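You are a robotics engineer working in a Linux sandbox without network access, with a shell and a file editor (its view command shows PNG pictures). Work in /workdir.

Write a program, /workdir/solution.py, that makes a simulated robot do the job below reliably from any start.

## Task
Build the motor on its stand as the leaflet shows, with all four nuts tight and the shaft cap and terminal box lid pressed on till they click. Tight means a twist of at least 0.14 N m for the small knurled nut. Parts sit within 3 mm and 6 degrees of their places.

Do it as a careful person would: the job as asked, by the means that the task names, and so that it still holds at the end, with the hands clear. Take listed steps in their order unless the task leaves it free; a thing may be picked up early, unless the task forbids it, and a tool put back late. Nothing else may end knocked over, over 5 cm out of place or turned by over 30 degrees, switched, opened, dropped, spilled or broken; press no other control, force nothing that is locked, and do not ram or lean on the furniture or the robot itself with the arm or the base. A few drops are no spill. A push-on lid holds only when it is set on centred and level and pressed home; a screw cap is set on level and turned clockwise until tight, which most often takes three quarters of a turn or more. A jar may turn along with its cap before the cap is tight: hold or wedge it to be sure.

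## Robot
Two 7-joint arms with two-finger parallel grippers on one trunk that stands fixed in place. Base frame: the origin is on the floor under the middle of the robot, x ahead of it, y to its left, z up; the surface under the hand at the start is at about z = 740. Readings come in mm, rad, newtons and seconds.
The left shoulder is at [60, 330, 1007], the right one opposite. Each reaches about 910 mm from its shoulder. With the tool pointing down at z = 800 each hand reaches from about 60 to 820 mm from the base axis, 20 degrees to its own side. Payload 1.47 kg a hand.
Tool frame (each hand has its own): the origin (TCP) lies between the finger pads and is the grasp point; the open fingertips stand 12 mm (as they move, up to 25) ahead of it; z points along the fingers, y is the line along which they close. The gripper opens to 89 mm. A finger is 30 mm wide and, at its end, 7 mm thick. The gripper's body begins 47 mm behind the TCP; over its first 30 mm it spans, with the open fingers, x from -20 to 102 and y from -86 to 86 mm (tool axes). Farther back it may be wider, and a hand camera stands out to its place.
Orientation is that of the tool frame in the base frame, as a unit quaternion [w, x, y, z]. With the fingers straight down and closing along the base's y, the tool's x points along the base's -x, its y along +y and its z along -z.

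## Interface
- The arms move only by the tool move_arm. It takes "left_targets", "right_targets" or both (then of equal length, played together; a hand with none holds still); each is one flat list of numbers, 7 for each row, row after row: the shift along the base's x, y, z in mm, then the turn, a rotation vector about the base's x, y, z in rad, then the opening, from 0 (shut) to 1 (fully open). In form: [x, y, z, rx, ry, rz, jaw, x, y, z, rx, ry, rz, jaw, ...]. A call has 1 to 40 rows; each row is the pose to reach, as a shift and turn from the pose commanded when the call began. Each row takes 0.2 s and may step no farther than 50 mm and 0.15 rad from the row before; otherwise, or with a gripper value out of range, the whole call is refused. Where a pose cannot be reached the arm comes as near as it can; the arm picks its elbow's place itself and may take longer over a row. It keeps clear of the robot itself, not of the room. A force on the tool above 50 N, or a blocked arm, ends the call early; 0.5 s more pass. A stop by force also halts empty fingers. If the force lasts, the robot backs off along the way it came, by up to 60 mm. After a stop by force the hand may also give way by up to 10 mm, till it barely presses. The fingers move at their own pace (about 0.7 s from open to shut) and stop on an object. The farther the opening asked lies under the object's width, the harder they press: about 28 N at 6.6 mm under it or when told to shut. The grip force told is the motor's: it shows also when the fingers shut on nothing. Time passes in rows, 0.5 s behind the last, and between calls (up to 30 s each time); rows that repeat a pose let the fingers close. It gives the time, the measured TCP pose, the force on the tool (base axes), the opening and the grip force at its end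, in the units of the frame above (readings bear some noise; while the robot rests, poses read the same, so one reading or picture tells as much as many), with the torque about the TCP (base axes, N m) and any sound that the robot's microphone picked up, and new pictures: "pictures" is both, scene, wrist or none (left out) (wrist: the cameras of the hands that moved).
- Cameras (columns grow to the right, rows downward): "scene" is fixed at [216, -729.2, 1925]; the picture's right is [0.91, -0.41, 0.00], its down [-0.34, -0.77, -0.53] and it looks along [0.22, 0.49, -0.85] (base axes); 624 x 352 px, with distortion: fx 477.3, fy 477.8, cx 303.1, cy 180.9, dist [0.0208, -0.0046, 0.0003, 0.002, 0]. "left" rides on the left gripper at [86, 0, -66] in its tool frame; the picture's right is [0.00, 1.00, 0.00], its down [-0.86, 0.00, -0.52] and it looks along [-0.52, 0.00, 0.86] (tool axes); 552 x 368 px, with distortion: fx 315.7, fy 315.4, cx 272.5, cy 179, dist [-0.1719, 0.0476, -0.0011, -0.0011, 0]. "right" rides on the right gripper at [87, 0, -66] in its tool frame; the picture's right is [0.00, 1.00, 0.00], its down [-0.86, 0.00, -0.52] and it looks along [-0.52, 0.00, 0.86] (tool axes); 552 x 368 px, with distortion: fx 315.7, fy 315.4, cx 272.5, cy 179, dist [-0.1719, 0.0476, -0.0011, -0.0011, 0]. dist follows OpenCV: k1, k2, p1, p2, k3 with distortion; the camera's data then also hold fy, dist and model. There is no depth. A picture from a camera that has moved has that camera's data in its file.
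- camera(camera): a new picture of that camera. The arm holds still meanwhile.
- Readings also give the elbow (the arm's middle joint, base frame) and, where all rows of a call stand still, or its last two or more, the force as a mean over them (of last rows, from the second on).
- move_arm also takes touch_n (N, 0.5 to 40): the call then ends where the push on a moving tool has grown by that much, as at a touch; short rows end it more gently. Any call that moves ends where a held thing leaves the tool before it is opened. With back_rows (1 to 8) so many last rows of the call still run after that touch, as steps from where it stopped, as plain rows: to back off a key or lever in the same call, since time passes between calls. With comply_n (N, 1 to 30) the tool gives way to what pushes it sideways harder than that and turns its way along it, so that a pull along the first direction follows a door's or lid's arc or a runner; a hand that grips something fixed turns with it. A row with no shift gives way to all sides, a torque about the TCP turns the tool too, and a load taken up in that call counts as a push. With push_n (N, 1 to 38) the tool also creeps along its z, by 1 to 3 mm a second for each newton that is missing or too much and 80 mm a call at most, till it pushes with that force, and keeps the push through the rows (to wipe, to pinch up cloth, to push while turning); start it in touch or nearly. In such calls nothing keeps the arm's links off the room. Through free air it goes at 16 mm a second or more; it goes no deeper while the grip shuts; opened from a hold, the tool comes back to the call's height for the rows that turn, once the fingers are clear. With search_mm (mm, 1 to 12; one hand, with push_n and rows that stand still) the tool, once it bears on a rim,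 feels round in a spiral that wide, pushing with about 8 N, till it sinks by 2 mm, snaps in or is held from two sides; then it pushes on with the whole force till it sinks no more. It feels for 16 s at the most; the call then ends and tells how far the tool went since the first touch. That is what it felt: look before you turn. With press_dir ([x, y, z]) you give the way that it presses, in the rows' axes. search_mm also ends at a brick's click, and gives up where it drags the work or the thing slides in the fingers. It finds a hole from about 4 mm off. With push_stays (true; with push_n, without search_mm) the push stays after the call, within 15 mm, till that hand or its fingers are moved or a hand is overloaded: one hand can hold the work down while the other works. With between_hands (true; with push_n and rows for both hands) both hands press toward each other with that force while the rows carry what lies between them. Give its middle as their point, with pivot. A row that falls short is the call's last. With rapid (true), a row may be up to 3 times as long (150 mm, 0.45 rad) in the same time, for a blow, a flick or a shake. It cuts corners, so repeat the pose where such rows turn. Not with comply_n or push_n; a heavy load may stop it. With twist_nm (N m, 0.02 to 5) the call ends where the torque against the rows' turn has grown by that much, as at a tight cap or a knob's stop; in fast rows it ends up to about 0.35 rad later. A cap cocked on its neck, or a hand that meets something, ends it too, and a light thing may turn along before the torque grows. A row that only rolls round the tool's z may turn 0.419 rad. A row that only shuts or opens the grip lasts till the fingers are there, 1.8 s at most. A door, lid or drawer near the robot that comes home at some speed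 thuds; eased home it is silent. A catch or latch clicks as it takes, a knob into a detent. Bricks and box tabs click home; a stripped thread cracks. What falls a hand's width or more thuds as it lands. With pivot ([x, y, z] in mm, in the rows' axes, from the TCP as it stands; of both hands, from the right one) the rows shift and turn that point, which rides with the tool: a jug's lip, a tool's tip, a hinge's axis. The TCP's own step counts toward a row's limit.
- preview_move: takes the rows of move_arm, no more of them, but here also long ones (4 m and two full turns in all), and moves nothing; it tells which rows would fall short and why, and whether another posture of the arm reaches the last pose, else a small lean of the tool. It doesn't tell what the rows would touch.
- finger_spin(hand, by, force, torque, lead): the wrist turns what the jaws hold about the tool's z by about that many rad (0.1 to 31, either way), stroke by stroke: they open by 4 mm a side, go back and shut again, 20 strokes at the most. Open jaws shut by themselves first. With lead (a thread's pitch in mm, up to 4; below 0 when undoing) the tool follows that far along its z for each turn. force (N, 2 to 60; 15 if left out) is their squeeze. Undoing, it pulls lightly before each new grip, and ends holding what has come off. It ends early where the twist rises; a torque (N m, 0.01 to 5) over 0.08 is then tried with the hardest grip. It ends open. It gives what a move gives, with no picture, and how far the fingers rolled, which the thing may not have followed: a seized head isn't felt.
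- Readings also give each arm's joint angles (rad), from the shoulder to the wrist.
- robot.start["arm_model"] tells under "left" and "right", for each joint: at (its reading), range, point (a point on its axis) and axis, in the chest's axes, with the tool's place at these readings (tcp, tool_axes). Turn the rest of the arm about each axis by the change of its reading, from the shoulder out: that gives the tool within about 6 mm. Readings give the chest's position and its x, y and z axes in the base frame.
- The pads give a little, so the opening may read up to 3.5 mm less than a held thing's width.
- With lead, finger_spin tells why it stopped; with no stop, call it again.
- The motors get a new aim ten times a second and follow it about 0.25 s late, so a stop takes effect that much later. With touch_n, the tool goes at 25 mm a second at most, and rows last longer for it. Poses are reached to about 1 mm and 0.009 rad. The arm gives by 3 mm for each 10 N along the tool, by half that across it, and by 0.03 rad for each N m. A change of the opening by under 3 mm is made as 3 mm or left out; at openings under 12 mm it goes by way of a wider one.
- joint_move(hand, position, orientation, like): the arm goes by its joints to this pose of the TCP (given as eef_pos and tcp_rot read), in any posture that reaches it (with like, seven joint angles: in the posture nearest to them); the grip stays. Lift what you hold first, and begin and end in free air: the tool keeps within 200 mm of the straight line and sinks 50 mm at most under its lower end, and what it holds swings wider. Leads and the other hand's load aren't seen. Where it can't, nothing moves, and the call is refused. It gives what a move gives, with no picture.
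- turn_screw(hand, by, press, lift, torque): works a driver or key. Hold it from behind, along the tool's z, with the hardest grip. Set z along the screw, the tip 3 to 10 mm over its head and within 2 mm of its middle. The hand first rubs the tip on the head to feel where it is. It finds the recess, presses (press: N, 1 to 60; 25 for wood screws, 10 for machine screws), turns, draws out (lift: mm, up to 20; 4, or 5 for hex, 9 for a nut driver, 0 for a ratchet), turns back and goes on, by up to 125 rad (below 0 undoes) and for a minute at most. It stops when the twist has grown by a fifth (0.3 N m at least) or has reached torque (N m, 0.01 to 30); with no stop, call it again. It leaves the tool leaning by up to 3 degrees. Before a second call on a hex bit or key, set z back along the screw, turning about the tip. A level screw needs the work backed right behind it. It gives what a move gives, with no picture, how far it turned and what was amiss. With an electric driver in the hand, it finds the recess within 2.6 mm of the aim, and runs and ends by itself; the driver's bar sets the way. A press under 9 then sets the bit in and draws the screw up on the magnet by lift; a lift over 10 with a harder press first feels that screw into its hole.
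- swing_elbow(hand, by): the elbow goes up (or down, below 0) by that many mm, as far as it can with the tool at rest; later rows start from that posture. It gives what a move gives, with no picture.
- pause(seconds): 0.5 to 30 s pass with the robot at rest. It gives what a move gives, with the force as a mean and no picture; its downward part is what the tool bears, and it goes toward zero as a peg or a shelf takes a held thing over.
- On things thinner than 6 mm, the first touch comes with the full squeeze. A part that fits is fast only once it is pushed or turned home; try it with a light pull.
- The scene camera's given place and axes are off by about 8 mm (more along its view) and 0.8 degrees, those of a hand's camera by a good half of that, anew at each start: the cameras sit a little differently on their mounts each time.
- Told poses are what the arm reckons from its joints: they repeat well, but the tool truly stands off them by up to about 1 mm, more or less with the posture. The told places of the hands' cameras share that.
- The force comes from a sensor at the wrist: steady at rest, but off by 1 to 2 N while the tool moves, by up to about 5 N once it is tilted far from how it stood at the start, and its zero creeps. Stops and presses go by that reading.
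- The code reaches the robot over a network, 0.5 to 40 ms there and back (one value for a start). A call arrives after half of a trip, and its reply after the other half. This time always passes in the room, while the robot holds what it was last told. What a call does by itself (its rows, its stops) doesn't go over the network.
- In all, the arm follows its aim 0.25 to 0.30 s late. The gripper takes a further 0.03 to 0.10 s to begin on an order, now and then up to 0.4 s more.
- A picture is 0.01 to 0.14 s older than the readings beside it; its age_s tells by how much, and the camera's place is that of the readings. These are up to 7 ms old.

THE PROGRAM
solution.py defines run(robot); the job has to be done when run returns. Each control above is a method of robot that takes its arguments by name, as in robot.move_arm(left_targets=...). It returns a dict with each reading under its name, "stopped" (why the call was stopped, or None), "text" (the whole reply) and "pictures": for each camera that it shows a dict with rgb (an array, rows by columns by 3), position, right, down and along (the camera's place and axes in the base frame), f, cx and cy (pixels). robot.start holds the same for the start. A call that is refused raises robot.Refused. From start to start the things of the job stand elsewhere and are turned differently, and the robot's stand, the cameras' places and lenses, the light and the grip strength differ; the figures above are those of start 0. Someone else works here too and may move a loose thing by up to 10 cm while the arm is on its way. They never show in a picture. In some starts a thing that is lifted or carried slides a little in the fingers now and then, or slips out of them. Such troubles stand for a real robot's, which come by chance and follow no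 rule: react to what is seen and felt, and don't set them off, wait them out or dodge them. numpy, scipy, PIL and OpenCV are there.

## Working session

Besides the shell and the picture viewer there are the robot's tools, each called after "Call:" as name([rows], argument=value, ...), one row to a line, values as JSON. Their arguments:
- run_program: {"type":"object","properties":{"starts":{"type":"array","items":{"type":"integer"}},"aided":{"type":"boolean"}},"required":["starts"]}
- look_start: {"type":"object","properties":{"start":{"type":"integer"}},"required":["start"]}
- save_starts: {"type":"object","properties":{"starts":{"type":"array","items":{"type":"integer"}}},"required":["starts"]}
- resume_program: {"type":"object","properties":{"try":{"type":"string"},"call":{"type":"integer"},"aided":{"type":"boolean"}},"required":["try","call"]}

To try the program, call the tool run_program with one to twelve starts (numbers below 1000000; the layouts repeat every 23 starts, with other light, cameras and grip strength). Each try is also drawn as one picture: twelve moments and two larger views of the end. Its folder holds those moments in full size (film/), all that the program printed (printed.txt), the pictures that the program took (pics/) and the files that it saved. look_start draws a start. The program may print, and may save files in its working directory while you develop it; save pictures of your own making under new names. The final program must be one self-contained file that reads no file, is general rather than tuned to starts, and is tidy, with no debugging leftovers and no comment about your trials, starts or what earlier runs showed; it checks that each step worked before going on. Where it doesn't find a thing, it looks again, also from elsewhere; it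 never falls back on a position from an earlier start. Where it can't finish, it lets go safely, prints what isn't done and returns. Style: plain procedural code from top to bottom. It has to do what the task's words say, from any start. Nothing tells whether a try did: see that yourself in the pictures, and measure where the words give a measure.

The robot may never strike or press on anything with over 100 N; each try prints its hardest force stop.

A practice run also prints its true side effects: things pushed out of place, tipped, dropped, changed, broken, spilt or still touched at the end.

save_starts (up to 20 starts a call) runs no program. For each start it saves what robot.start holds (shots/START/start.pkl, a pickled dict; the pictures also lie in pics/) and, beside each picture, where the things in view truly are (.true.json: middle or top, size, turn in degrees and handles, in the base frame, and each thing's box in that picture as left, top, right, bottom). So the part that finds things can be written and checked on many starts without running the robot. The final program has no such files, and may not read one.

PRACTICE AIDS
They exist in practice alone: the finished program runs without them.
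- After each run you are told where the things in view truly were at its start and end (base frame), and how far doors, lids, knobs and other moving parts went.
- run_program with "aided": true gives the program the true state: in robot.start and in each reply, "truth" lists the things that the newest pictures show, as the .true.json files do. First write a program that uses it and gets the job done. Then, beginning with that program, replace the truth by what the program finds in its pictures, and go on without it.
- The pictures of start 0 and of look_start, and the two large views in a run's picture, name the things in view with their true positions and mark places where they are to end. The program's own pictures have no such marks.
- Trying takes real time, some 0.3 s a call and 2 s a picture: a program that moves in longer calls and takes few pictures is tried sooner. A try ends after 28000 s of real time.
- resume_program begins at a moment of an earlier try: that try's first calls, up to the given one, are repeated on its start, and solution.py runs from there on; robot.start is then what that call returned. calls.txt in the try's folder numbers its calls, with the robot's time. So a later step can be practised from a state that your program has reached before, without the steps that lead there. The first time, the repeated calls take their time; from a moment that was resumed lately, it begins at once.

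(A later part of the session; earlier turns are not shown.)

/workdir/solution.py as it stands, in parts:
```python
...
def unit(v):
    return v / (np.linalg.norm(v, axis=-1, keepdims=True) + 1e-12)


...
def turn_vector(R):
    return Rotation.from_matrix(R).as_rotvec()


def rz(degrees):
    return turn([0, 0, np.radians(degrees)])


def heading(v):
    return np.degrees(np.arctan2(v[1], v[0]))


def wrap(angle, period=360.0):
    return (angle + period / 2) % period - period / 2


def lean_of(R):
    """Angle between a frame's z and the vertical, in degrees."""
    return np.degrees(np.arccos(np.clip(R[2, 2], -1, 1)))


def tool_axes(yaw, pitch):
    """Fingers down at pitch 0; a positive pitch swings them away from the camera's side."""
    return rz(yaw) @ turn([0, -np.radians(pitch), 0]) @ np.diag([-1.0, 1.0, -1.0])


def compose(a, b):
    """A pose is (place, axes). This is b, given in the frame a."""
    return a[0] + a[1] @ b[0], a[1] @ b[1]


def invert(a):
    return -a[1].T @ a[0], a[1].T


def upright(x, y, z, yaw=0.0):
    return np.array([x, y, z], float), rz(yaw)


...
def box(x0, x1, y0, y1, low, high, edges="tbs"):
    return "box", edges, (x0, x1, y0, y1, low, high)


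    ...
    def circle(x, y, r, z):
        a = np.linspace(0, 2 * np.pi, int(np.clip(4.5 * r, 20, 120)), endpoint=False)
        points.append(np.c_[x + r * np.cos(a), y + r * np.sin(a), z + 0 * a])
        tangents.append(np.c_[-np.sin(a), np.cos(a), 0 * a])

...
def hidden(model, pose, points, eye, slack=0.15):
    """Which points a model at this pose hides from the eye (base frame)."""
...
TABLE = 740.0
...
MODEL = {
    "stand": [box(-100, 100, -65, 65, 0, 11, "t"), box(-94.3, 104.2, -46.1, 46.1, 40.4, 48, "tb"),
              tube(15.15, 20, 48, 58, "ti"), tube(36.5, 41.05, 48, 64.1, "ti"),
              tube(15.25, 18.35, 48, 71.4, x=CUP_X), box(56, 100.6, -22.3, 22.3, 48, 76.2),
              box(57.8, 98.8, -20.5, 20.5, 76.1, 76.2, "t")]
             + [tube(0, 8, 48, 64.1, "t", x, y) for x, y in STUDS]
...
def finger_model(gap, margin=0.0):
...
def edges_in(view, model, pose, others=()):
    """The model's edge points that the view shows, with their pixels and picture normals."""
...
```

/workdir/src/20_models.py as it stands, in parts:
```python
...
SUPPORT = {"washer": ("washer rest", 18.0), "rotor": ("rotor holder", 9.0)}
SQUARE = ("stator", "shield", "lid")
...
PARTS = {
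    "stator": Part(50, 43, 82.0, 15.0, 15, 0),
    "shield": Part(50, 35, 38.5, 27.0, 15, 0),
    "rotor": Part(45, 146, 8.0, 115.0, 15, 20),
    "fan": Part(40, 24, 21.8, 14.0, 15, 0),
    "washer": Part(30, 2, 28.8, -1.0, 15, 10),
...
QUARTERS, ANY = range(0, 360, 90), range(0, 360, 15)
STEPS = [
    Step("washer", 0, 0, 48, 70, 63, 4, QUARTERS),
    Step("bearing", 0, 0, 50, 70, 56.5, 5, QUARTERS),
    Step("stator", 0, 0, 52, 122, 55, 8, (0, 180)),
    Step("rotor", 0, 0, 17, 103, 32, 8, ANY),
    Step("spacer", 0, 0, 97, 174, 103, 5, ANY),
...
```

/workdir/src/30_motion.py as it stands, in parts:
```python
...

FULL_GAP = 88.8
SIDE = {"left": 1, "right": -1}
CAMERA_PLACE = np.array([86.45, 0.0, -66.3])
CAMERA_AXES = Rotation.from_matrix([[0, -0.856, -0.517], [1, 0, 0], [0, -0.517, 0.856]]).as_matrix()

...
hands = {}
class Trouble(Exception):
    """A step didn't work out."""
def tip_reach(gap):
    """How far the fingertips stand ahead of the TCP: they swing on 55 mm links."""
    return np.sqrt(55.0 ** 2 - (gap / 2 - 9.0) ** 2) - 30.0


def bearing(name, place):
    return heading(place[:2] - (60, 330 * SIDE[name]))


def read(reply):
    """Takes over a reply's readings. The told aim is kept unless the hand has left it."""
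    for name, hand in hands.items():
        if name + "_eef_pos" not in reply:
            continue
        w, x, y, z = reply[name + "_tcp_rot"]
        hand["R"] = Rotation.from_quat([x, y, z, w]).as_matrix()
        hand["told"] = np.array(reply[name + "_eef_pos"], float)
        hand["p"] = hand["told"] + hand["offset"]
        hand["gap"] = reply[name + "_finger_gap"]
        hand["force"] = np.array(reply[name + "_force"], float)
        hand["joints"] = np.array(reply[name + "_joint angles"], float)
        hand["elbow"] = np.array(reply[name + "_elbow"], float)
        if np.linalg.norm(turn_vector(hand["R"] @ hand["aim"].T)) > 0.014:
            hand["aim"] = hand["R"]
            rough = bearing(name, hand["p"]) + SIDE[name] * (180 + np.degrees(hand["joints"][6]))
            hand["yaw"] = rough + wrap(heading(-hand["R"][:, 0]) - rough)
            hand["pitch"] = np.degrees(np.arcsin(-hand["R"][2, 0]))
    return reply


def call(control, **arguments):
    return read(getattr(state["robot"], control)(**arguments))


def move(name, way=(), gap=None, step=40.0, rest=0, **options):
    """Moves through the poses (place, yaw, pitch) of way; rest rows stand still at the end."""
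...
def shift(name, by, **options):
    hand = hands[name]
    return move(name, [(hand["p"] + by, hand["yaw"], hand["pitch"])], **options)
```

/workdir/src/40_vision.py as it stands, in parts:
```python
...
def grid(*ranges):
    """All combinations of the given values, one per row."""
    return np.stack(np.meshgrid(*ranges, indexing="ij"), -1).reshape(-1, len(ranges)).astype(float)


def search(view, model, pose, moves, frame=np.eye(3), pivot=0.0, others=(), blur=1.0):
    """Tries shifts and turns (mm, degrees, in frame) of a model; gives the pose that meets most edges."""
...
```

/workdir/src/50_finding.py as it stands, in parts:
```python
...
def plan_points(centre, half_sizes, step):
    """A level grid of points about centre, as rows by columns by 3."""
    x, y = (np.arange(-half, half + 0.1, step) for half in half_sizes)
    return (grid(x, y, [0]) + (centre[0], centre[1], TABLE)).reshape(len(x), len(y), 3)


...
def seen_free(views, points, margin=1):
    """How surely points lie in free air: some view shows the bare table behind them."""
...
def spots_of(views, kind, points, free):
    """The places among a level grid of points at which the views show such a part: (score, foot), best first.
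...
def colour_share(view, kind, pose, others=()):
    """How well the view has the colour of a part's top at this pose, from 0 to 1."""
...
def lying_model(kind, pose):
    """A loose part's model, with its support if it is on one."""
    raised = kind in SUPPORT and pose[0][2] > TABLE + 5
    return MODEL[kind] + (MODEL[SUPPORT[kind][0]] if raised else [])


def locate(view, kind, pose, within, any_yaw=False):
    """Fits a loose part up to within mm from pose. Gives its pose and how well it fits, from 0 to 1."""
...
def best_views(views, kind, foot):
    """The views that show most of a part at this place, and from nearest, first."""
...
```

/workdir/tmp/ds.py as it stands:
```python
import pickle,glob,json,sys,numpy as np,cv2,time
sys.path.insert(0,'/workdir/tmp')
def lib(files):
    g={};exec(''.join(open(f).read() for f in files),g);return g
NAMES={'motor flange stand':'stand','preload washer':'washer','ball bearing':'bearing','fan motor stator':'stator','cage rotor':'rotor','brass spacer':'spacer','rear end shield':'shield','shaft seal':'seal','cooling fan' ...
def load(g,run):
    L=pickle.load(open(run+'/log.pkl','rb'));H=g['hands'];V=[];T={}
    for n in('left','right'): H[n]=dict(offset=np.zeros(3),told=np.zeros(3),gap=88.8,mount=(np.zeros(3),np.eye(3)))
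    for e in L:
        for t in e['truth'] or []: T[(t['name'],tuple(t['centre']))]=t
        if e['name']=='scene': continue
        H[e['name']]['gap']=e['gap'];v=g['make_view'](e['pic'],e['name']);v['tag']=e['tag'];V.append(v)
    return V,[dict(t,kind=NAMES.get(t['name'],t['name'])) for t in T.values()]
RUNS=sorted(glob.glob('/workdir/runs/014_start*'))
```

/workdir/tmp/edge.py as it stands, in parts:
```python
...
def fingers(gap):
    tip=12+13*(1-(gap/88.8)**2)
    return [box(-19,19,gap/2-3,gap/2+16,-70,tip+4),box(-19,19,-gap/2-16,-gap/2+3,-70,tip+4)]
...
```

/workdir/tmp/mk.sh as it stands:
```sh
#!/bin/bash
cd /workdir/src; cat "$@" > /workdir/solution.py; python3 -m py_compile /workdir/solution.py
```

```bash
cd /workdir/src; python3 - <<'E'
s=open('30_motion.py').read()
s=s.replace('''FULL_GAP = 88.8
''','''FULL_GAP = 88.8
REACH = 636.0
CARRY = 190.0
''')
s=s.replace('''def bearing(name, place):
    return heading(place[:2] - (60, 330 * SIDE[name]))
''','''def shoulder(name):
    return np.array([60.0, 330.0 * SIDE[name], 1007.0])


def bearing(name, place):
    return heading(place - shoulder(name))


def wrist_yaw(name, place, yaw):
    """The same heading, counted so that the arm's last joint stays in its range."""
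    middle = bearing(name, place) + 184 * SIDE[name]
    return middle + wrap(yaw - middle)


def stretch(name, place, yaw, pitch):
    """How far from the shoulder this pose puts the wrist."""
    along = tool_axes(yaw, pitch)[:, 2]
    way = place - 247 * along - shoulder(name)
    return np.linalg.norm(way - 76 * unit(way - (way @ along) * along))


def strain(name, place, yaw, pitch):
    """0 for a pose that the arm takes with ease; grows as it is too far, too far across, or too much turned."""
    turned = abs(yaw - bearing(name, place) - 184 * SIDE[name])
    return (max(0, stretch(name, place, yaw, pitch) - REACH) + max(0, -SIDE[name] * place[1] - 240)
            + max(0, turned - 162) / 3)


def within_reach(name, place, yaw, pitch):
    """The place, drawn in toward the shoulder as far as the arm's reach asks."""
    inward = unit((shoulder(name) - place) * (1, 1, 0))
    for _ in range(3):
        place = place + inward * max(0, stretch(name, place, yaw, pitch) - REACH - 4)
    return place
''')
s=s.replace('''    for name, hand in hands.items():
        if name + "_eef_pos" not in reply:''','''    state["clicked"] = state.get("clicked") or "snap" in reply["text"] or "click" in reply["text"]
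    for name, hand in hands.items():
        if name + "_eef_pos" not in reply:''')
s=s.replace('''        hand["elbow"] = np.array(reply[name + "_elbow"], float)
''','')
s=s.rstrip()+'''


def roll(name, angle, before=None, after=None, **options):
    """Turns the hand about its own axis, with the fingers set to a gap before and after."""
    hand = hands[name]
    rows = []
    if before is not None:
        hand["jaw"] = before / FULL_GAP
        rows.append([0.0] * 6 + [hand["jaw"]])
    for part in np.linspace(0, angle, int(np.ceil(abs(angle) / 23.5)) + 1)[1:]:
        rows.append([0.0] * 3 + turn_vector(rz(part)).tolist() + [hand["jaw"]])
    if after is not None:
        hand["jaw"] = after / FULL_GAP
        rows.append(rows[-1][:6] + [hand["jaw"]])
    hand.update(yaw=hand["yaw"] + angle, aim=rz(angle) @ hand["aim"])
    return call("move_arm", **{name + "_targets": sum(rows, [])}, **options)


def held_pose(name):
    hand = hands[name]
    return compose((hand["p"], hand["R"]), hand["held"])


def check_hold(name, reply):
    """Notices a part that has left the fingers."""
    hand = hands[name]
    if hand["held"] and ("left the" in (reply["stopped"] or "") or reply[name + "_gripper_force"] < 1.5
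                         or hand["gap"] < PARTS[hand["kind"]].width - 5):
        state["fallen"] = dict(kind=hand["kind"], pose=held_pose(name))
        hand["held"] = None
        raise Trouble("the %s slipped out of the fingers" % hand["kind"])


def travel(name, place, yaw, pitch, gap=None):
    """Goes to a pose; unless it is close by, over the top of all that stands on the table."""
    hand = hands[name]
    corners = [np.r_[p, y - bearing(name, p), q] for p, y, q in ((hand["p"], hand["yaw"], hand["pitch"]), (place, yaw, pitch))]
    if np.linalg.norm((place - hand["p"])[:2]) > 16 or abs(yaw - hand["yaw"]) + abs(pitch - hand["pitch"]) > 12:
        height = TABLE + CARRY + (np.linalg.norm(hand["held"][0]) if hand["held"] else 25)
        corners[1:1] = [np.r_[corner[:2], max(corner[2], height), corner[3:]] for corner in corners]
    way = []
    for a, b in zip(corners, corners[1:]):
        for pose in np.linspace(a, b, int(np.ceil(np.linalg.norm((b - a)[:3]) / 36)) + 1)[1:]:
            turned = pose[3] + bearing(name, pose[:3])
            way.append((within_reach(name, pose[:3], turned, pose[4]), turned, pose[4]))
    reply = move(name, way[:-1] + [(place, yaw, pitch)], gap, step=45, rest=1)
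    check_hold(name, reply)
    if reply["stopped"] or np.linalg.norm(hand["p"] - place) > 8:
        raise Trouble("the %s hand didn't get to where it was sent" % name)


def settle(name, place, yaw, pitch):
    """Corrects the hand's pose until it is as near as the arm's steps allow."""
    for attempt in range(4):
        if attempt and abs(place - hands[name]["p"])[:2].max() < 0.55:
            break
        check_hold(name, move(name, [(place, yaw, pitch)], step=20, rest=1))


def rise(name, by):
    hand = hands[name]
    place = within_reach(name, hand["p"] + (0, 0, by), hand["yaw"], hand["pitch"])
    check_hold(name, move(name, [(place, hand["yaw"], hand["pitch"])], step=15, rest=1))


def park(name, anew=False):
    """Takes a hand to its side; anew also brings the arm back to its easy posture."""
    place, yaw = np.array([400.0, 420.0 * SIDE[name], 1060.0]), 50.0 * SIDE[name]
    if anew:
        x, y, z, w = Rotation.from_matrix(tool_axes(yaw, 0)).as_quat()
        try:
            call("joint_move", hand=name, position=place.tolist(), orientation=[w, x, y, z],
                 like=[0.25, -0.3, 0, 2.1, 0, 1.3, -2.5])
        except state["robot"].Refused:
            pass
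    if np.linalg.norm(hands[name]["p"] - place) > 15:
        travel(name, place, bearing(name, place) + np.clip(hands[name]["yaw"] - bearing(name, hands[name]["p"]), -320, 320), 0)


def make_room(name):
    """Parks the other hand."""
    for other in hands:
        if other != name:
            park(other)


'''
open('30_motion.py','w').write(s)
E
cat > 60_survey.py <<'E'
# ---------------------------------------------------------------- looking over the table

CELL = 4.0

# Places beside the stand to look at: ahead and to the hand's side of it, the hand's turn against the arm, its pitch.
SURVEYS = [[(-60, 220, 150, -15), (120, 230, 30, -10), (0, 380, 30, -20)],
           [(-180, 60, 200, -25), (-110, 320, 110, -20), (40, 400, 70, -15), (160, 60, 50, -10), (100, 220, 25, -5)]]


def look_at(name, target, distance, turned, pitch):
    """A view of target from about this distance, turn against the arm and pitch, as far as the arm allows."""
    options = []
    for a, b in grid(range(20, 341, 10), range(-30, 26, 5)):
        yaw = bearing(name, target) + SIDE[name] * a
        place = target - tool_axes(yaw, b) @ (CAMERA_PLACE + CAMERA_AXES[:, 2] * distance)
        cost = abs(a - turned) + 3 * abs(b - pitch) + 60 * strain(name, place, yaw, b)
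        options.append((cost + 20 * max(0, TABLE + CARRY + 15 - place[2]), tuple(place), yaw, b))
    _, place, yaw, pitch = min(options)
    make_room(name)
    travel(name, within_reach(name, np.array(place), yaw, pitch), yaw, pitch, FULL_GAP)
    return snap(name)


def meet_stand(name):
    """Finds the stand, if it isn't known yet, and calibrates this hand's camera on it. Gives the views taken."""
    for x, y in ((570, 40), (470, -60), (660, 120)):
        views = [look_at(name, np.array([x, y * SIDE[name], TABLE]), 450, 30, -12)]
        score, stand = (1.0, state["stand"]) if "stand" in state else find_stand(views)
        if score < 0.3:
            continue
        for turned, pitch in ((30, -10), (100, 0), (180, 0), (260, 0)):
            views.append(look_at(name, stand[0] + (0, 0, 55), 240, turned, pitch))
        for half_turn in (0, 180):
            hands[name]["mount"] = upright(0, 0, 0)
            found, share = calibrate(name, views, (stand[0], rz(half_turn) @ stand[1]), 2 if "stand" in state else 10)
            if share > 0.5:
                state["stand"] = found
                return views
        state.pop("stand", None)
    raise Trouble("the stand wasn't found")


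def placed_at(step, z=None):
    return compose(state["stand"], upright(step.x, step.y, step.seat if z is None else z))


def motor():
    """Models and poses of the parts that are built in so far."""
    return [(MODEL[step.kind], placed_at(step)) for step in STEPS[:state["done"]]]


def loose_things(but=None):
    return [(lying_model(part["kind"], part["pose"]), part["pose"]) for part in state["parts"] if part is not but] + state["supports"]


def heights_of(things, margin):
    """For each cell of the table's plan, how high these things reach there."""
    cells = state["cells"].reshape(-1, 3)
    heights = np.zeros(len(cells))
    for model, pose in things:
        near = np.flatnonzero(np.linalg.norm((cells - pose[0])[:, :2], axis=1) < 135 + margin)
        for solid in model:
            covered = near[hidden([solid], pose, cells[near] - (0, 0, 30), pose[0] + (0, 0, 1e6), -margin)]
            heights[covered] = np.maximum(heights[covered], pose[0][2] + solid[2][5] - TABLE)
    return heights.reshape(state["cells"].shape[:2])


def map_table(views):
    """Maps how high all else may reach: up to where some view shows the bare table behind."""
    cells = state["cells"] = plan_points((560, 0), (440, 640), CELL)
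    heights, solid = np.zeros(cells.shape[:2]), np.ones(cells.shape[:2], bool)
    for z in range(0, 280, 20):
        solid &= seen_free(views, cells + (0, 0, z), 0) < 0.4
        heights[solid] = z + 20
    heights[heights_of(loose_things() + [(MODEL["stand"], state["stand"])], 14) > 0] = 0
    state["others"] = ndimage.grey_opening(heights, 3)


def is_clear(kind, foot):
    """Whether such a part would fit in here between the things that are known."""
    if (abs((foot - state["stand"][0]) @ state["stand"][1])[:2] < (106, 71)).all():
        return False
    return all(np.linalg.norm((foot - part["pose"][0])[:2]) > 0.8 * (PARTS[kind].radius + PARTS[part["kind"]].radius)
               for part in state["parts"])


def missing(kind):
    return sum(step.kind == kind for step in STEPS[state["done"]:]) - sum(part["kind"] == kind for part in state["parts"])


def add_parts(views, kinds, centre, half_sizes):
    """Adds to the known parts those of these kinds that are missing and show in the views."""
    points = plan_points(centre, half_sizes, 2.0)
    free = seen_free(views, points, 0)
    for kind in filter(missing, kinds):
        found = []
        for score, foot in [spot for spot in spots_of(views, kind, points, free) if is_clear(kind, spot[1])][:missing(kind) + 2]:
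            fits = [locate(view, kind, upright(*foot), 14, True) for view in best_views(views, kind, foot)[:2]]
            pose, quality = max(fits, key=lambda result: result[1])
            found.append((score * quality, quality, pose))
        for merit, quality, pose in sorted(found, key=lambda result: -result[0]):
            if missing(kind) and quality > 0.36 and merit > (0.08 if kind == "capacitor" else 0.18) and is_clear(kind, pose[0]):
                state["parts"].append(dict(kind=kind, pose=pose))


def look_around(name, plan):
    return [look_at(name, state["stand"][0] + (x, y * SIDE[name], 0), 400, turned, pitch) for x, y, turned, pitch in plan]


def take_stock(views):
    add_parts(views, LOOKS, (540, 0), (360, 580))
    map_table(views)


def survey():
    """Finds the stand and the parts; where one is missing, looks again from elsewhere."""
    views = []
    for name in hands:
        views += meet_stand(name) + look_around(name, SURVEYS[0])
    take_stock(views)
    if any(map(missing, PARTS)):
        take_stock(views + [view for name in hands for view in look_around(name, SURVEYS[1])])


def look_for(name, kind, place):
    """Looks for a part near where it last was, and then all over the table."""
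    target = np.r_[place[:2], TABLE]
    views, lacking = [], missing(kind)
    for turned, pitch in ((40, -15), (130, -5), (230, -15)):
        views.append(look_at(name, target, 380, turned, pitch))
        add_parts(views[-2:], [kind], target, (170, 170))
        if missing(kind) < lacking:
            return
    take_stock([view for name in hands for plan in SURVEYS for view in look_around(name, plan)])


E
cat > 70_planning.py <<'E'
# ---------------------------------------------------------------- choosing a hand and its pose

RELAY_COST = 60.0


def hand_points(gap):
    """Points on the undersides of the fingers, the gripper's body with its camera, and the wrist."""
    side = gap / 2 + 42
    solids = finger_model(gap) + [box(-24, 24, -side, side, 0, -47), box(20, 104, -48, 48, 0, -47)]
    solids += [box(-48, 48, -60, 60, 0, z) for z in (-77, -120, -170, -220)]
    return np.vstack([grid(*[np.linspace(a, b, int((b - a) / 12) + 2) for a, b in (size[0:2], size[2:4])], size[5:])
                      for _, _, size in solids])


def obstacles(things):
    """Two maps of the heights to stay above: with a narrow berth, and with a wide one."""
    heights = np.maximum(state["others"], heights_of(things, 2))
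    return [ndimage.maximum_filter(heights + extra * (heights > 0), size) for size, extra in ((3, 4), (9, 12))]


def crowding(points, maps):
    """How deep points lie in the obstacles."""
    row, column = np.clip(np.rint((points - state["cells"][0, 0])[:, :2] / CELL).astype(int), 0, np.subtract(maps[0].shape, 1)).T
    narrow, wide = (np.clip(heights[row, column] - np.maximum(points[:, 2] - TABLE, 0), 0, 20).sum() for heights in maps)
    return 12 * np.sqrt(narrow) + np.sqrt(wide)


def tool_place(tips, yaw, pitch, gap):
    """Where the TCP is when the fingertips are at this place."""
    return tips - tip_reach(gap) * tool_axes(yaw, pitch)[:, 2]


def awkward(name, tips, yaw, pitch, gap, lift, maps):
    """How bad it is to go down to this pose from lift above it."""
    if gap not in state["hand points"]:
        state["hand points"][gap] = hand_points(gap)
    place = tool_place(tips, yaw, pitch, gap)
    points = state["hand points"][gap] @ tool_axes(yaw, pitch).T + place
    return 8 * strain(name, place + (0, 0, lift), yaw, pitch) + crowding(points, maps)


def turning(name, place, yaw):
    """A small cost for turning the wrist from where it is."""
    hand = hands[name]
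    return abs(yaw - bearing(name, place) - hand["yaw"] + bearing(name, hand["p"])) / 30


def way_in(name, step, pitch, maps):
    """How awkward it is for this hand to set the step's part in, and its best yaw for that."""
    part = PARTS[step.kind]
    low = max(step.seat, step.caught - 4)
    tips = placed_at(step, low + part.tips)[0]
    yaws = [wrist_yaw(name, tips, heading(state["stand"][1][:, 0]) + yaw) for yaw in step.yaws]
    yaws = yaws or [bearing(name, tips) + 184 * SIDE[name] + 148]
    return min((awkward(name, tips, yaw, pitch, part.width + 7, step.hover - low, maps) + turning(name, tips, yaw), yaw)
               for yaw in yaws)


def open_gap(kind):
    return min(PARTS[kind].width + 10, FULL_GAP)


def grip_tips(part, pitch):
    """Where the fingertips go to take a loose part; slanted, their corner must clear the table."""
    tips = part["pose"][0] + (0, 0, PARTS[part["kind"]].tips)
    return np.r_[tips[:2], max(tips[2], TABLE + 0.8 + 15 * abs(np.sin(np.radians(pitch))))]


def plan_grasp(part, step):
    """The hand, yaw and pitch to take a part with, and whether that hand can set it in so."""
    kind, foot = part["kind"], part["pose"][0]
    around = loose_things(part)
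    at_stand, at_part = obstacles(around), obstacles(around + motor() + [(MODEL["stand"], state["stand"])])
    own = heading(part["pose"][1][:, 0])
    yaws = own + np.array(QUARTERS if kind in SQUARE else ANY)
    if kind == "washer" and foot[2] > TABLE + 5:
        yaws = own + np.array([78, 90, 102, 258, 270, 282])
    options = []
    for name in hands:
        for pitch in (0, 5, -5, 10, -10, 15, -15, 20, -20):
            setting = way_in(name, step, pitch, at_stand)[0] if abs(pitch) <= PARTS[kind].pitch else np.inf
            onward = setting if kind == "rotor" else min(setting, RELAY_COST * (1 + 4 * (kind == "washer")))
            for yaw in (wrist_yaw(name, foot, yaw) for yaw in yaws):
                cost = awkward(name, grip_tips(part, pitch), yaw, pitch, open_gap(kind), 55, at_part)
                cost += onward + 1.5 * abs(pitch) + turning(name, foot, yaw) + np.linalg.norm(foot - shoulder(name)) / 50
                options.append((cost, name, yaw, pitch, onward == setting))
    return min(options)[1:]


def plan_set_down(name, step, pitch):
    """A free spot for the held part, from which a hand can take it straight to the stand, and the yaw there."""
    part = PARTS[step.kind]
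    around = loose_things()
    setter = min(hands, key=lambda other: way_in(other, step, 0, obstacles(around))[0] - 20 * (other == name))
    maps = obstacles(around + motor() + [(MODEL["stand"], state["stand"])])
    room = ndimage.distance_transform_edt(maps[0] == 0) * CELL - part.radius
    cost = 400 / np.clip(room, 0.1, 70) + np.linalg.norm(state["cells"] - hands[name]["p"], axis=2) / 150
    for other in (name, setter):
        distance = np.linalg.norm((state["cells"] - shoulder(other))[..., :2], axis=2)
        cost += np.maximum(abs(distance - 490) - 170, 0) + np.maximum(-SIDE[other] * state["cells"][..., 1] - 220, 0)
    spot = state["cells"].reshape(-1, 3)[cost.argmin()]
    tips = spot + (0, 0, part.tips)
    return spot, min((wrist_yaw(name, spot, yaw) for yaw in ANY),
                     key=lambda yaw: awkward(name, tips, yaw, pitch, open_gap(step.kind), 55, maps) + turning(name, spot, yaw))


E
cat > 80_handling.py <<'E'
# ---------------------------------------------------------------- taking and setting in the parts

def approach(step):
    """Brings a hand over the step's part, and looks until the part lies where the hand expects it."""
    kind = step.kind
    for _ in range(7):
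        if not any(part["kind"] == kind for part in state["parts"]):
            take_stock([view for name in hands for plan in SURVEYS for view in look_around(name, plan)])
        parts = [part for part in state["parts"] if part["kind"] == kind]
        if not parts:
            break
        part = min(parts, key=lambda part: np.linalg.norm(part["pose"][0] - state["stand"][0]) - 1000 * part.get("begun", 0))
        part["begun"] = True
        name, yaw, pitch, direct = plan_grasp(part, step)
        make_room(name)
        gap = min(max(2 * PARTS[kind].radius + 10, open_gap(kind)), 60 if kind != "stator" else FULL_GAP)
        above = part["pose"][0] + (0, 0, PARTS[kind].height + 30)
        travel(name, within_reach(name, tool_place(above, yaw, pitch, gap), yaw, pitch), yaw, pitch, gap)
        pose, quality = locate(snap(name), kind, part["pose"], 12)
        if quality < 0.4:
            state["parts"] = [other for other in state["parts"] if other is not part]
            look_for(name, kind, part["pose"][0])
            continue
        off, turned = np.linalg.norm(pose[0] - part["pose"][0]), turn_vector(pose[1] @ part["pose"][1].T)[2]
        part["pose"] = pose
        if off < 4 and abs(turned) < 0.1:
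            return part, name, yaw + np.degrees(turned), pitch, direct
    raise Trouble("the %s wasn't found" % kind)


def grasp(name, part, yaw, pitch):
    """Goes down round a loose part by touch, grips it and lifts it."""
    hand, kind = hands[name], part["kind"]
    size = PARTS[kind]
    place = tool_place(grip_tips(part, pitch), yaw, pitch, size.width)
    move(name, gap=open_gap(kind))
    settle(name, place + (0, 0, size.height - size.tips + 10), yaw, pitch)
    move(name, [(place, yaw, pitch)], touch_n=6)
    if hand["p"][2] > place[2] + 2.5:
        raise Trouble("the fingers met something beside the %s" % kind)
    move(name, gap=size.width - size.squeeze, rest=2)
    if not -4 < hand["gap"] - size.width < 2.2:
        raise Trouble("the fingers didn't get hold of the %s" % kind)
    place, axes = compose(invert((hand["p"], hand["R"])), part["pose"])
    hand.update(held=(place * (1, 0, 1), axes), kind=kind)
    state["parts"] = [other for other in state["parts"] if other is not part]
    if len(lying_model(kind, part["pose"])) > len(MODEL[kind]):
        state["supports"].append((MODEL[SUPPORT[kind][0]], part["pose"]))
    rise(name, 55 if kind == "rotor" else 35)


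def level_pitch(name):
    """The pitch at which the held part is upright."""
    up = hands[name]["held"][1][:, 2]
    return np.degrees(np.arctan2(-up[0], -up[2]))


def place_for(name, foot, yaw, pitch):
    """Where the TCP is when the held part's foot is at this place."""
    return foot - tool_axes(yaw, pitch) @ hands[name]["held"][0]


def foot_height(name):
    return held_pose(name)[0][2] - TABLE


def lower(name, z, push):
    """Lowers the held part till its foot is at z or meets something. Gives the height that it got to."""
    check_hold(name, shift(name, (0, 0, z - foot_height(name)), touch_n=push, step=4))
    return foot_height(name)


def let_go(name, by):
    hand = hands[name]
    move(name, gap=hand["gap"] + 8, rest=2)
    hand["held"] = None
    rise(name, by)


def set_down(name, step):
    """Puts the held part on the table, to be taken again."""
    pitch = level_pitch(name)
    spot, yaw = plan_set_down(name, step, pitch)
    travel(name, place_for(name, spot + (0, 0, 25), yaw, pitch), yaw, pitch)
    lower(name, -8, 4)
    foot, axes = held_pose(name)
    state["parts"].append(dict(kind=step.kind, pose=upright(*foot[:2], TABLE, heading(axes[:, 0])), begun=True))
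    let_go(name, PARTS[step.kind].height - PARTS[step.kind].tips + 25)


def measure_hold(name, view):
    """Finds the part in the fingers anew. Gives how far it has slid in them."""
    hand = hands[name]
    kind, axes = hand["kind"], view["tool"][1]
    pivot, square = PARTS[kind].tips + 3, kind in SQUARE
    expected = compose(view["tool"], hand["held"])
    pose, share = fit([view], MODEL[kind], expected, (0.1 if kind == "rotor" else 1, 0.3, 0.1, 0, 0, square), (), axes, pivot)
    steps = np.arange(-10, 10.1)
    slid = search(view, MODEL[kind], expected, grid(steps, [0], steps, [0], range(-16, 17, 2), [0]), axes, pivot)
    slid, slid_share = fit([view], MODEL[kind], slid, (1, 0.3, 1, 0, 2, square), (), axes, pivot)
    moved = slid_share > share + 0.2
    hand["held"] = compose(invert(view["tool"]), slid if moved else pose)
    return np.linalg.norm(slid[0] - expected[0]) + lean_of(expected[1].T @ slid[1]) / 2 if moved else 0.0


def follow_stand(view, others):
    """Fits the stand's pose anew, for this hand and posture."""
    steps = np.arange(-4, 4.1)
    fits = [fit([view], MODEL["stand"], stand, (1, 1, 0, 0, 0, 0.5), others) for stand in (
        state["stand"], search(view, MODEL["stand"], state["stand"], grid(steps, steps, [0], [0], [0], steps / 2), others=others))]
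    state["stand"] = fits[fits[1][1] > fits[0][1] + 0.08][0]


def line_up(name, step, yaw):
    """Brings the held part over its place, looks at both, and lines them up."""
    hand = hands[name]
    pitch = level_pitch(name)
    travel(name, place_for(name, placed_at(step, step.hover)[0], yaw, pitch), yaw, pitch)
    view = snap(name)
    slid = measure_hold(name, view)
    follow_stand(view, motor() + [(MODEL[step.kind], held_pose(name))])
    if slid > 2.5 and step.kind not in SUPPORT:
        raise Trouble("the %s has slid in the fingers" % step.kind)
    if step.kind in SQUARE:
        yaw = hand["yaw"] + wrap(heading(state["stand"][1][:, 0]) - heading(held_pose(name)[1][:, 0]), 90)
    pitch = level_pitch(name)
    settle(name, place_for(name, placed_at(step, step.hover - 4)[0], yaw, pitch), yaw, pitch)


def press_home(name, step):
    """Presses a part on, harder each time, till it clicks."""
    for push in (12, 20, 28):
        if not state["clicked"]:
            lower(name, step.seat - 10, push)
    return state["clicked"]


def start_thread(name, step):
    """Gives the nut its first turn under a light push. True if it then holds against a pull."""
    check_hold(name, roll(name, -296, push_n=4))
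    reply = shift(name, (0, 0, 4), touch_n=5, step=1)
    check_hold(name, reply)
    return bool(reply["stopped"])


def screw_down(name, step):
    """Runs the nut down stroke by stroke and tightens it."""
    hand, width = hands[name], PARTS["nut"].width
    hand["held"] = None
    for stroke in range(11):
        roll(name, 296, before=width + 8.5)
        if stroke == 0:
            settle(name, tool_place(placed_at(step, 123)[0], 0, 0, width), hand["yaw"], 0)
        if roll(name, -296, before=width - 3.6, twist_nm=0.08)["stopped"]:
            break
    for torque in (0.22, 0.22, 0.18):
        if "torque" in (call("finger_spin", hand=name, by=6.0, lead=1.0, torque=torque)["stopped"] or ""):
            hand["jaw"] = hand["gap"] / FULL_GAP
            return
    raise Trouble("a nut didn't come tight")


def set_in(name, step):
    """Lowers the held part into its place by touch, makes it fast and lets go of it."""
    part = PARTS[step.kind]
    for _ in range(3):
        line_up(name, step, way_in(name, step, level_pitch(name), obstacles(loose_things()))[1])
        state["clicked"] = False
        caught = lower(name, step.seat - 4, step.push) < step.caught
        if caught and step.kind == "nut":
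            caught = start_thread(name, step)
        if step.kind in ("cap", "lid") and (caught or state["clicked"]):
            caught = press_home(name, step)
        if caught:
            break
        rise(name, step.hover - foot_height(name))
    else:
        raise Trouble("the %s doesn't go in" % step.kind)
    by = max(step.hover + part.tips, step.seat + part.height + 25) - foot_height(name) - part.tips
    if step.kind == "nut":
        screw_down(name, step)
    let_go(name, by)


def is_seated(name, step):
    """Whether a picture shows the step's part level and at its height."""
    view, model, goal = snap(name), MODEL[step.kind], placed_at(step)
    others = motor() + [(MODEL["stand"], state["stand"])]
    pose = search(view, model, goal, grid([0], [0], np.arange(-2, 14, 0.5), [0], [0], [0]), others=others)
    pose, share = fit([view], model, pose, (0.3, 0.3, 2, 3, 3, 2 * (step.kind in SQUARE)), others)
    return abs(pose[0][2] - goal[0][2]) < 2.5 and lean_of(pose[1]) < 6 and share > 0.3


def draw_stand_near():
    """Slides the stand a little toward an arm if its far studs are out of reach."""
    stand = state["stand"]
    places = [placed_at(step, step.hover + PARTS[step.kind].tips + 25)[0] for step in STEPS if not PARTS[step.kind].pitch]
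    beyond = max(min(stretch(name, place, 0, 0) for name in hands) for place in places) - REACH
    if beyond < 3:
        return
    name = min(hands, key=lambda name: stretch(name, stand[0], 0, 0))
    maps = obstacles(loose_things())
    base = grid(np.linspace(-100, 100, 41), np.linspace(-65, 65, 27), [0]) @ stand[1].T + stand[0]
    inward = unit((shoulder(name) - stand[0]) * (1, 1, 0))
    ways = [length * rz(angle) @ inward for length, angle in grid(range(6, 41, 2), range(-30, 31, 10))]
    way = min(ways, key=lambda way: 10 * abs(beyond + 8 - way @ inward) + crowding(base + way, [maps[0], 0 * maps[0]]))
    yaw = way_in(name, STEPS[0], 0, maps)[1]
    make_room(name)
    travel(name, tool_place(stand[0] + (0, 0, 85), yaw, 0, 40), yaw, 0, 47)
    follow_stand(snap(name), ())
    settle(name, tool_place(state["stand"][0] + (0, 0, 68), yaw, 0, 40), yaw, 0)
    if not shift(name, (0, 0, -17), touch_n=6)["stopped"]:
        move(name, gap=30, rest=2)
        start = hands[name]["p"]
        shift(name, way, touch_n=30, step=4)
        state["stand"] = state["stand"][0] + (hands[name]["p"] - start) * (1, 1, 0), state["stand"][1]
        move(name, gap=47, rest=2)
    rise(name, 34)
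    follow_stand(snap(name), ())


E
cat > 90_job.py <<'E'
# ---------------------------------------------------------------- the job

def recover(step):
    """After a step that went wrong: frees the hands, and looks for a part that has fallen."""
    for name, hand in hands.items():
        if hand["held"]:
            set_down(name, step)
        elif hand["p"][2] < TABLE + CARRY:
            move(name, gap=hand["gap"] + 8, rest=2)
            rise(name, 50)
    fallen = state.pop("fallen", None)
    if fallen:
        name = min(hands, key=lambda name: stretch(name, fallen["pose"][0], 0, 0))
        look_for(name, fallen["kind"], fallen["pose"][0])


def do_step(step):
    problem = Trouble("the %s didn't get to the stand" % step.kind)
    for _ in range(6):
        try:
            part, name, yaw, pitch, direct = approach(step)
            grasp(name, part, yaw, pitch)
            if not direct:
                set_down(name, step)
                continue
            set_in(name, step)
            is_seated(name, step)
            return
        except Trouble as trouble:
            problem = trouble
            recover(step)
    raise problem


def begin(robot):
    state.clear()
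    state.update({"robot": robot, "done": 0, "parts": [], "supports": [], "hand points": {}})
    for name in ("right", "left"):
        hands[name] = dict(offset=np.zeros(3), aim=tool_axes(0, 0), yaw=0.0, pitch=0.0, jaw=1.0, held=None,
                           mount=upright(0, 0, 0))
    read(robot.start)
    for name in hands:
        park(name, anew=True)
    survey()
    draw_stand_near()


def run(robot):
    try:
        begin(robot)
        for step in STEPS[state["done"]:]:
            do_step(step)
            state["done"] += 1
    except (Trouble, robot.Refused) as trouble:
        print("Not done: %s (%s)." % (", ".join(step.kind for step in STEPS[state["done"]:]), trouble))
    for name in hands:
        park(name)
E
cat > dev.py <<'E'


# ---- development hooks
import pickle, os, sys, time, glob, traceback
np.set_printoptions(suppress=True, precision=1, linewidth=200)
cv2.setNumThreads(1)
DEV=dict(calls=0,truth=[],t=0.,wall=time.time(),n=0)
NAMES={'motor flange stand':'stand','preload washer':'washer','ball bearing':'bearing','fan motor stator':'stator','cage rotor':'rotor','brass spacer':'spacer','rear end shield':'shield','shaft seal':'seal','cooling fan':'fan','run capacitor':'capacitor','small knurled nut':'nut','terminal box lid':'lid','shaft cap':'cap'}
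LOG=open('log.txt','w',buffering=1);os.makedirs('dbg',exist_ok=True)
def log(*a): print(f"[{DEV['calls']} t{DEV['t']:.0f} w{time.time()-DEV['wall']:.0f}]",*a,file=LOG)
def who(depth=2):
    f=sys._getframe(depth);out=[]
    while f and len(out)<2:
        n=f.f_code.co_name
        if n not in('call','move','shift','g','w','<listcomp>','<genexpr>','fit_','snap','snap_'): out.append(n)
        f=f.f_back
    return '<'.join(out)
def extra(r):
    return ' | '.join(l for l in r['text'].split('\n') if not any(k in l for k in('_eef_pos','_tcp_rot','_joint angles','_elbow','chest','_force:','_ft_torque','_finger_gap','joints allow','time_s','mean force')))[:260]
class Wrap:
    def __init__(s, robot): s.r=robot; s.start=robot.start; s.Refused=robot.Refused
    def __getattr__(s, k):
        f=getattr(s.r,k)
        def g(**kw):
            try: r=f(**kw)
            except Exception as e: log('REFUSED',k,who(1),e);raise
            DEV['calls']+=1;DEV['t']=r.get('time_s',DEV['t'])
            if r.get('truth'): DEV['truth']=r['truth']
            if k!='camera':
                n=kw.get('hand') or ('left' if 'left_targets' in kw else 'right');p=np.array(r[n+'_eef_pos']);gap=r[n+'_finger_gap']
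                log(n[0].upper(),who(1),k if k!='move_arm' else len(kw[n+'_targets'])//7,'p',p,f"tip {p[2]-TABLE-tip_reach(gap):.1f} yaw {hands[n]['yaw']:.0f}/{hands[n]['pitch']:.0f} gap {gap} {r[n+'_gripper_force']:.0f}N F",np.array(r[n+'_force']),'T',r[n+'_ft_torque'],'j1,7',np.array(r[n+'_joint angles'])[[0,6]],extra(r))
            return r
        return g
def overlay(tag,view,model,pose,others):
    u=edges_in(view,model,pose,others)[1];sc=2
    im=cv2.resize(view['rgb'][:,:,::-1],None,fx=sc,fy=sc,interpolation=cv2.INTER_CUBIC)
    for q in u: cv2.circle(im,tuple(int(t) for t in ((q+.5)*sc-.5)*16),7,(0,255,255),-1,cv2.LINE_AA,4)
    DEV['n']+=1;cv2.imwrite(f"dbg/{DEV['calls']:04d}_{tag}_{DEV['n']}.jpg",im[::-1,::-1])
def kind_of(model): return next((k for k,m in MODEL.items() if m[0] is model[0]),'?')
def truth_near(kind,p):
    T=[t for t in DEV['truth'] if NAMES.get(t['name'])==kind]
    if not T: return ''
    t=min(T,key=lambda t:np.linalg.norm((t['centre']-p)[:2]))
    return f"TRUE-est {(t['centre']-p)[:2]} z {t['foot_top_z'][0]-TABLE:.0f} tilt {t['tilt']} yaw {t['yaw']}"
_fit=fit
def fit_(views,model,pose,spread,others=(),*a,**k):
    out,share=_fit(views,model,pose,spread,others,*a,**k);w=who(1);kind=kind_of(model)
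    if 'add_parts' not in w:
        v=views[0];off=np.array([2.1,0,0])*(kind=='stand')
        log(f"  fit {w} {kind} q {share:.2f} n {len(edges_in(v,model,out,others)[0])} moved(tool)",(out[0]-pose[0])@v['tool'][1],f"z {out[0][2]-TABLE:.1f} lean {lean_of(out[1]):.1f} yaw {heading(out[1][:,0]):.1f} at",out[0][:2],'intool',compose(invert(v['tool']),out)[0] if 'hold' in w else '',f"col {colour_share(v,kind,out,others):.2f}" if kind in LOOKS else '',truth_near(kind,out[0]+out[1]@off))
        overlay(w.split('<')[0]+'_'+kind,v,model,out,others)
    return out,share
fit=fit_
_snap=snap
def snap_(name):
    v=_snap(name);h=hands[name]
    pickle.dump(dict(view={k:x for k,x in v.items() if k not in('rgb','image')},png=cv2.imencode('.png',v['rgb'])[1],hand=h,truth=DEV['truth'],who=who(1),
        state={k:state.get(k) for k in('stand','done','parts','supports')}),open(f"dbg/{DEV['calls']:04d}.pkl",'wb'))
    return v
snap=snap_
def traced(fn,show):
    def w(*a,**k):
        try: out=fn(*a,**k)
        except Trouble as e: log('!!',fn.__name__,'TROUBLE',e);raise
        log('**',fn.__name__,show(out,*a));return out
    return w
plan_grasp=traced(plan_grasp,lambda o,p,s:f"{p['kind']} {p['pose'][0]} -> {o[0]} {o[1]:.0f} {o[2]} {o[3]}")
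plan_set_down=traced(plan_set_down,lambda o,*a:o)
calibrate=traced(calibrate,lambda o,n,*a:f"{n} {o[0][0]} {heading(o[0][1][:,0]):.1f} q {o[1]:.2f} {hands[n]['mount'][0]}")
find_stand=traced(find_stand,lambda o,*a:round(o[0],2))
add_parts=traced(add_parts,lambda o,*a:' '.join(f"{p['kind']}{p['pose'][0][:2].round()}" for p in state['parts'])+' MISSING '+str([k for k in PARTS if missing(k)]))
is_seated=traced(is_seated,lambda o,n,s:f"{s.kind} {o}")
measure_hold=traced(measure_hold,lambda o,*a:f"slid {o:.1f}")
lower=traced(lower,lambda o,n,z,f:f"{hands[n]['kind']} foot {o:.1f}")
approach=traced(approach,lambda *a:'');grasp=traced(grasp,lambda *a:'');set_in=traced(set_in,lambda *a:'');set_down=traced(set_down,lambda *a:'');recover=traced(recover,lambda *a:'')
_do_step=do_step
def do_step(step):
    pickle.dump(dict(hands=hands,state={k:v for k,v in state.items() if k!='robot'},calls=DEV['calls']),open(f"ck_{DEV['t']:.1f}.pkl",'wb'))
    log('=== STEP',state['done'],step.kind);_do_step(step)
_begin=begin
def begin(robot):
    if robot.start['time_s']<1: return _begin(robot)
    start=os.getcwd().split('_start')[-1]
    d=pickle.load(open(sorted(glob.glob(f"/workdir/runs/*_start{start}/ck_{robot.start['time_s']:.1f}.pkl"))[0],'rb'))
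    hands.update(d['hands']);state.update(d['state'],robot=robot);DEV.update(calls=d['calls'],t=robot.start['time_s']);read(robot.start)
_run=run
def run(robot):
    try: _run(Wrap(robot))
    except Exception: log(traceback.format_exc());print('CRASH',traceback.format_exc()[-200:])
    log('END',state.get('done'))
E
mkdir -p old; mv proto.py p2.py old/; ../tmp/mk.sh [0-9]*.py dev.py; python3 -m pyflakes ../solution.py 2>&1 | head; grep -c "" ../solution.py; python3 - <<'E'
import pickle
d=pickle.load(open('/workdir/shots/0/start.pkl','rb'));print([k for k in d])
E
```

```text
python3.13: No module named pyflakes
1367
['stopped', 'text', 'time_s', 'left_eef_pos', 'left_tcp_rot', 'left_force', 'left_ft_torque', 'left_finger_gap', 'left_gripper_force', 'left_joint angles', 'left_elbow', 'right_eef_pos', 'right_tcp_rot', 'right_force', 'right_ft_torque', 'right_finger_gap', 'right_gripper_force', 'right_joint angles', 'right_elbow', 'chest position', 'chest axes', 'pictures', 'arm_model']
```

```bash
cd /workdir/tmp; cat > plan.py <<'E'
from ds import *
np.set_printoptions(suppress=True,precision=1,linewidth=170)
g=lib(sorted(glob.glob('/workdir/src/[0-9]*.py')));globals().update({k:v for k,v in g.items() if not k.startswith('__')})
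M=pickle.load(open('/workdir/tmp/mounts.pkl','rb'))
for i in map(int,sys.argv[1:]):
    r=RUNS[i];V,T=load(g,r);S=M[r]['S'];t0=time.time()
    state.update({"done":0,"parts":[],"supports":[],"hand points":{},"stand":S})
    for n in SIDE: hands[n].update(mount=M[r][n],p=np.array([400,SIDE[n]*420,1060.]),yaw=50*SIDE[n],pitch=0,held=None)
    take_stock(V);t1=time.time();txt=''
    H=obstacles(loose_things()+[(MODEL['stand'],S)])[0]
    im=cv2.applyColorMap(np.clip(H*1.2,0,255).astype(np.uint8),cv2.COLORMAP_TURBO)[::-1,::-1];cv2.imwrite(f'h{i}.png',cv2.resize(im,None,fx=2,fy=2,interpolation=cv2.INTER_NEAREST))
    if i==3: state['stand']=(S[0]+38*unit((shoulder('left')-S[0])*(1,1,0)),S[1])
    for step in STEPS:
        part=[p for p in state['parts'] if p['kind']==step.kind][0]
        n,y,p,d=plan_grasp(part,step)
        c=awkward(n,grip_tips(part,p),y,p,open_gap(step.kind),55,obstacles(loose_things(part)+motor()+[(MODEL['stand'],state['stand'])]))
        w=way_in(n,step,p,obstacles(loose_things(part)))
        state['parts']=[q for q in state['parts'] if q is not part]
        txt+=f" {step.kind[:4]} {n[0]}{SIDE[n]*(y-bearing(n,part['pose'][0])):.0f}"+(f"/{p}" if p else '')+(f" c{c:.0f}" if c>5 else '')+(f" in{w[0]:.0f}" if w[0]>11 else '')+('' if d else f" RELAY{plan_set_down(n,step,p)[0][:2]}")+';'
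        state['done']+=1
    print(r[-2:],round(t1-t0),round(time.time()-t1),txt,flush=True)
E
export OMP_NUM_THREADS=1; (python3 plan.py 1 3 7 > d0.txt 2>&1 & python3 plan.py 8 0 11 > d1.txt 2>&1; wait); cat d0.txt d1.txt; python3 - <<'E'
import cv2,numpy as np
I=[cv2.imread(f'/workdir/tmp/h{i}.png') for i in(1,3,7,8,0,11)]
cv2.imwrite('/workdir/tmp/a.png',np.vstack([np.hstack(I[:2]),np.hstack(I[2:4]),np.hstack(I[4:])]))
E
```

```text
24 33 5  wash l206 c9; bear l31 c17; stat l75 c178; roto l29; spac l225 c16; bear l314/5 RELAY[432. 420.]; shie r27; nut r94; nut l128; nut r195/15 RELAY[ 424. -296.]; nut r91 c31; seal l194/20 c9 RELAY[424. 420.]; fan r43 c65; cap r214/15 RELAY[ 424. -296.]; lid l25/5 c71; capa l39;
26 30 5  wash l180; bear l68 c12; stat l38; roto l172/-10; spac l36; bear l74; shie l108; nut l21/20 c96 RELAY[472. 420.]; nut l207 c30; nut r33 in621 RELAY[592. -60.]; nut l49; seal r219/20 RELAY[ 468. -188.]; fan r32 in612 RELAY[ 480. -176.]; cap l102; lid l134/-10; capa l35;
30 30 5  wash l190; bear l33; stat l298; roto l35; spac l327/15 c9 RELAY[472. 420.]; bear l213; shie r87; nut r132; nut r35; nut r103; nut r33 in11; seal r180; fan r29/10 RELAY[ 504. -236.]; cap r71; lid l10/15 c194 in373 RELAY[492. 420.]; capa l31;
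31 32 5  wash l140; bear l41; stat l86 c95; roto l28/5; spac l138 c19; bear l41; shie r124/-20 c136 RELAY[ 560. -344.]; nut r68; nut r200 c31; nut r41; nut r32; seal r81; fan r30; cap r155/-10 RELAY[ 472. -344.]; lid l85; capa l30/-5;
23 32 5  wash l235 c9; bear r99; stat l257 c11; roto l33; spac l34; bear l31; shie r114; nut r85; nut r81; nut r54; nut r167 c31; seal r194; fan r40; cap l96; lid r66/5 c12; capa r37;
34 30 4  wash l189; bear l78; stat l56; roto l29; spac l36; bear l34; shie l51; nut l144/15 c91 RELAY[400. 420.]; nut l181/20 c119 RELAY[400. 420.]; nut r106; nut r93; seal r29; fan r39; cap r41; lid r86/10; capa l33;
```

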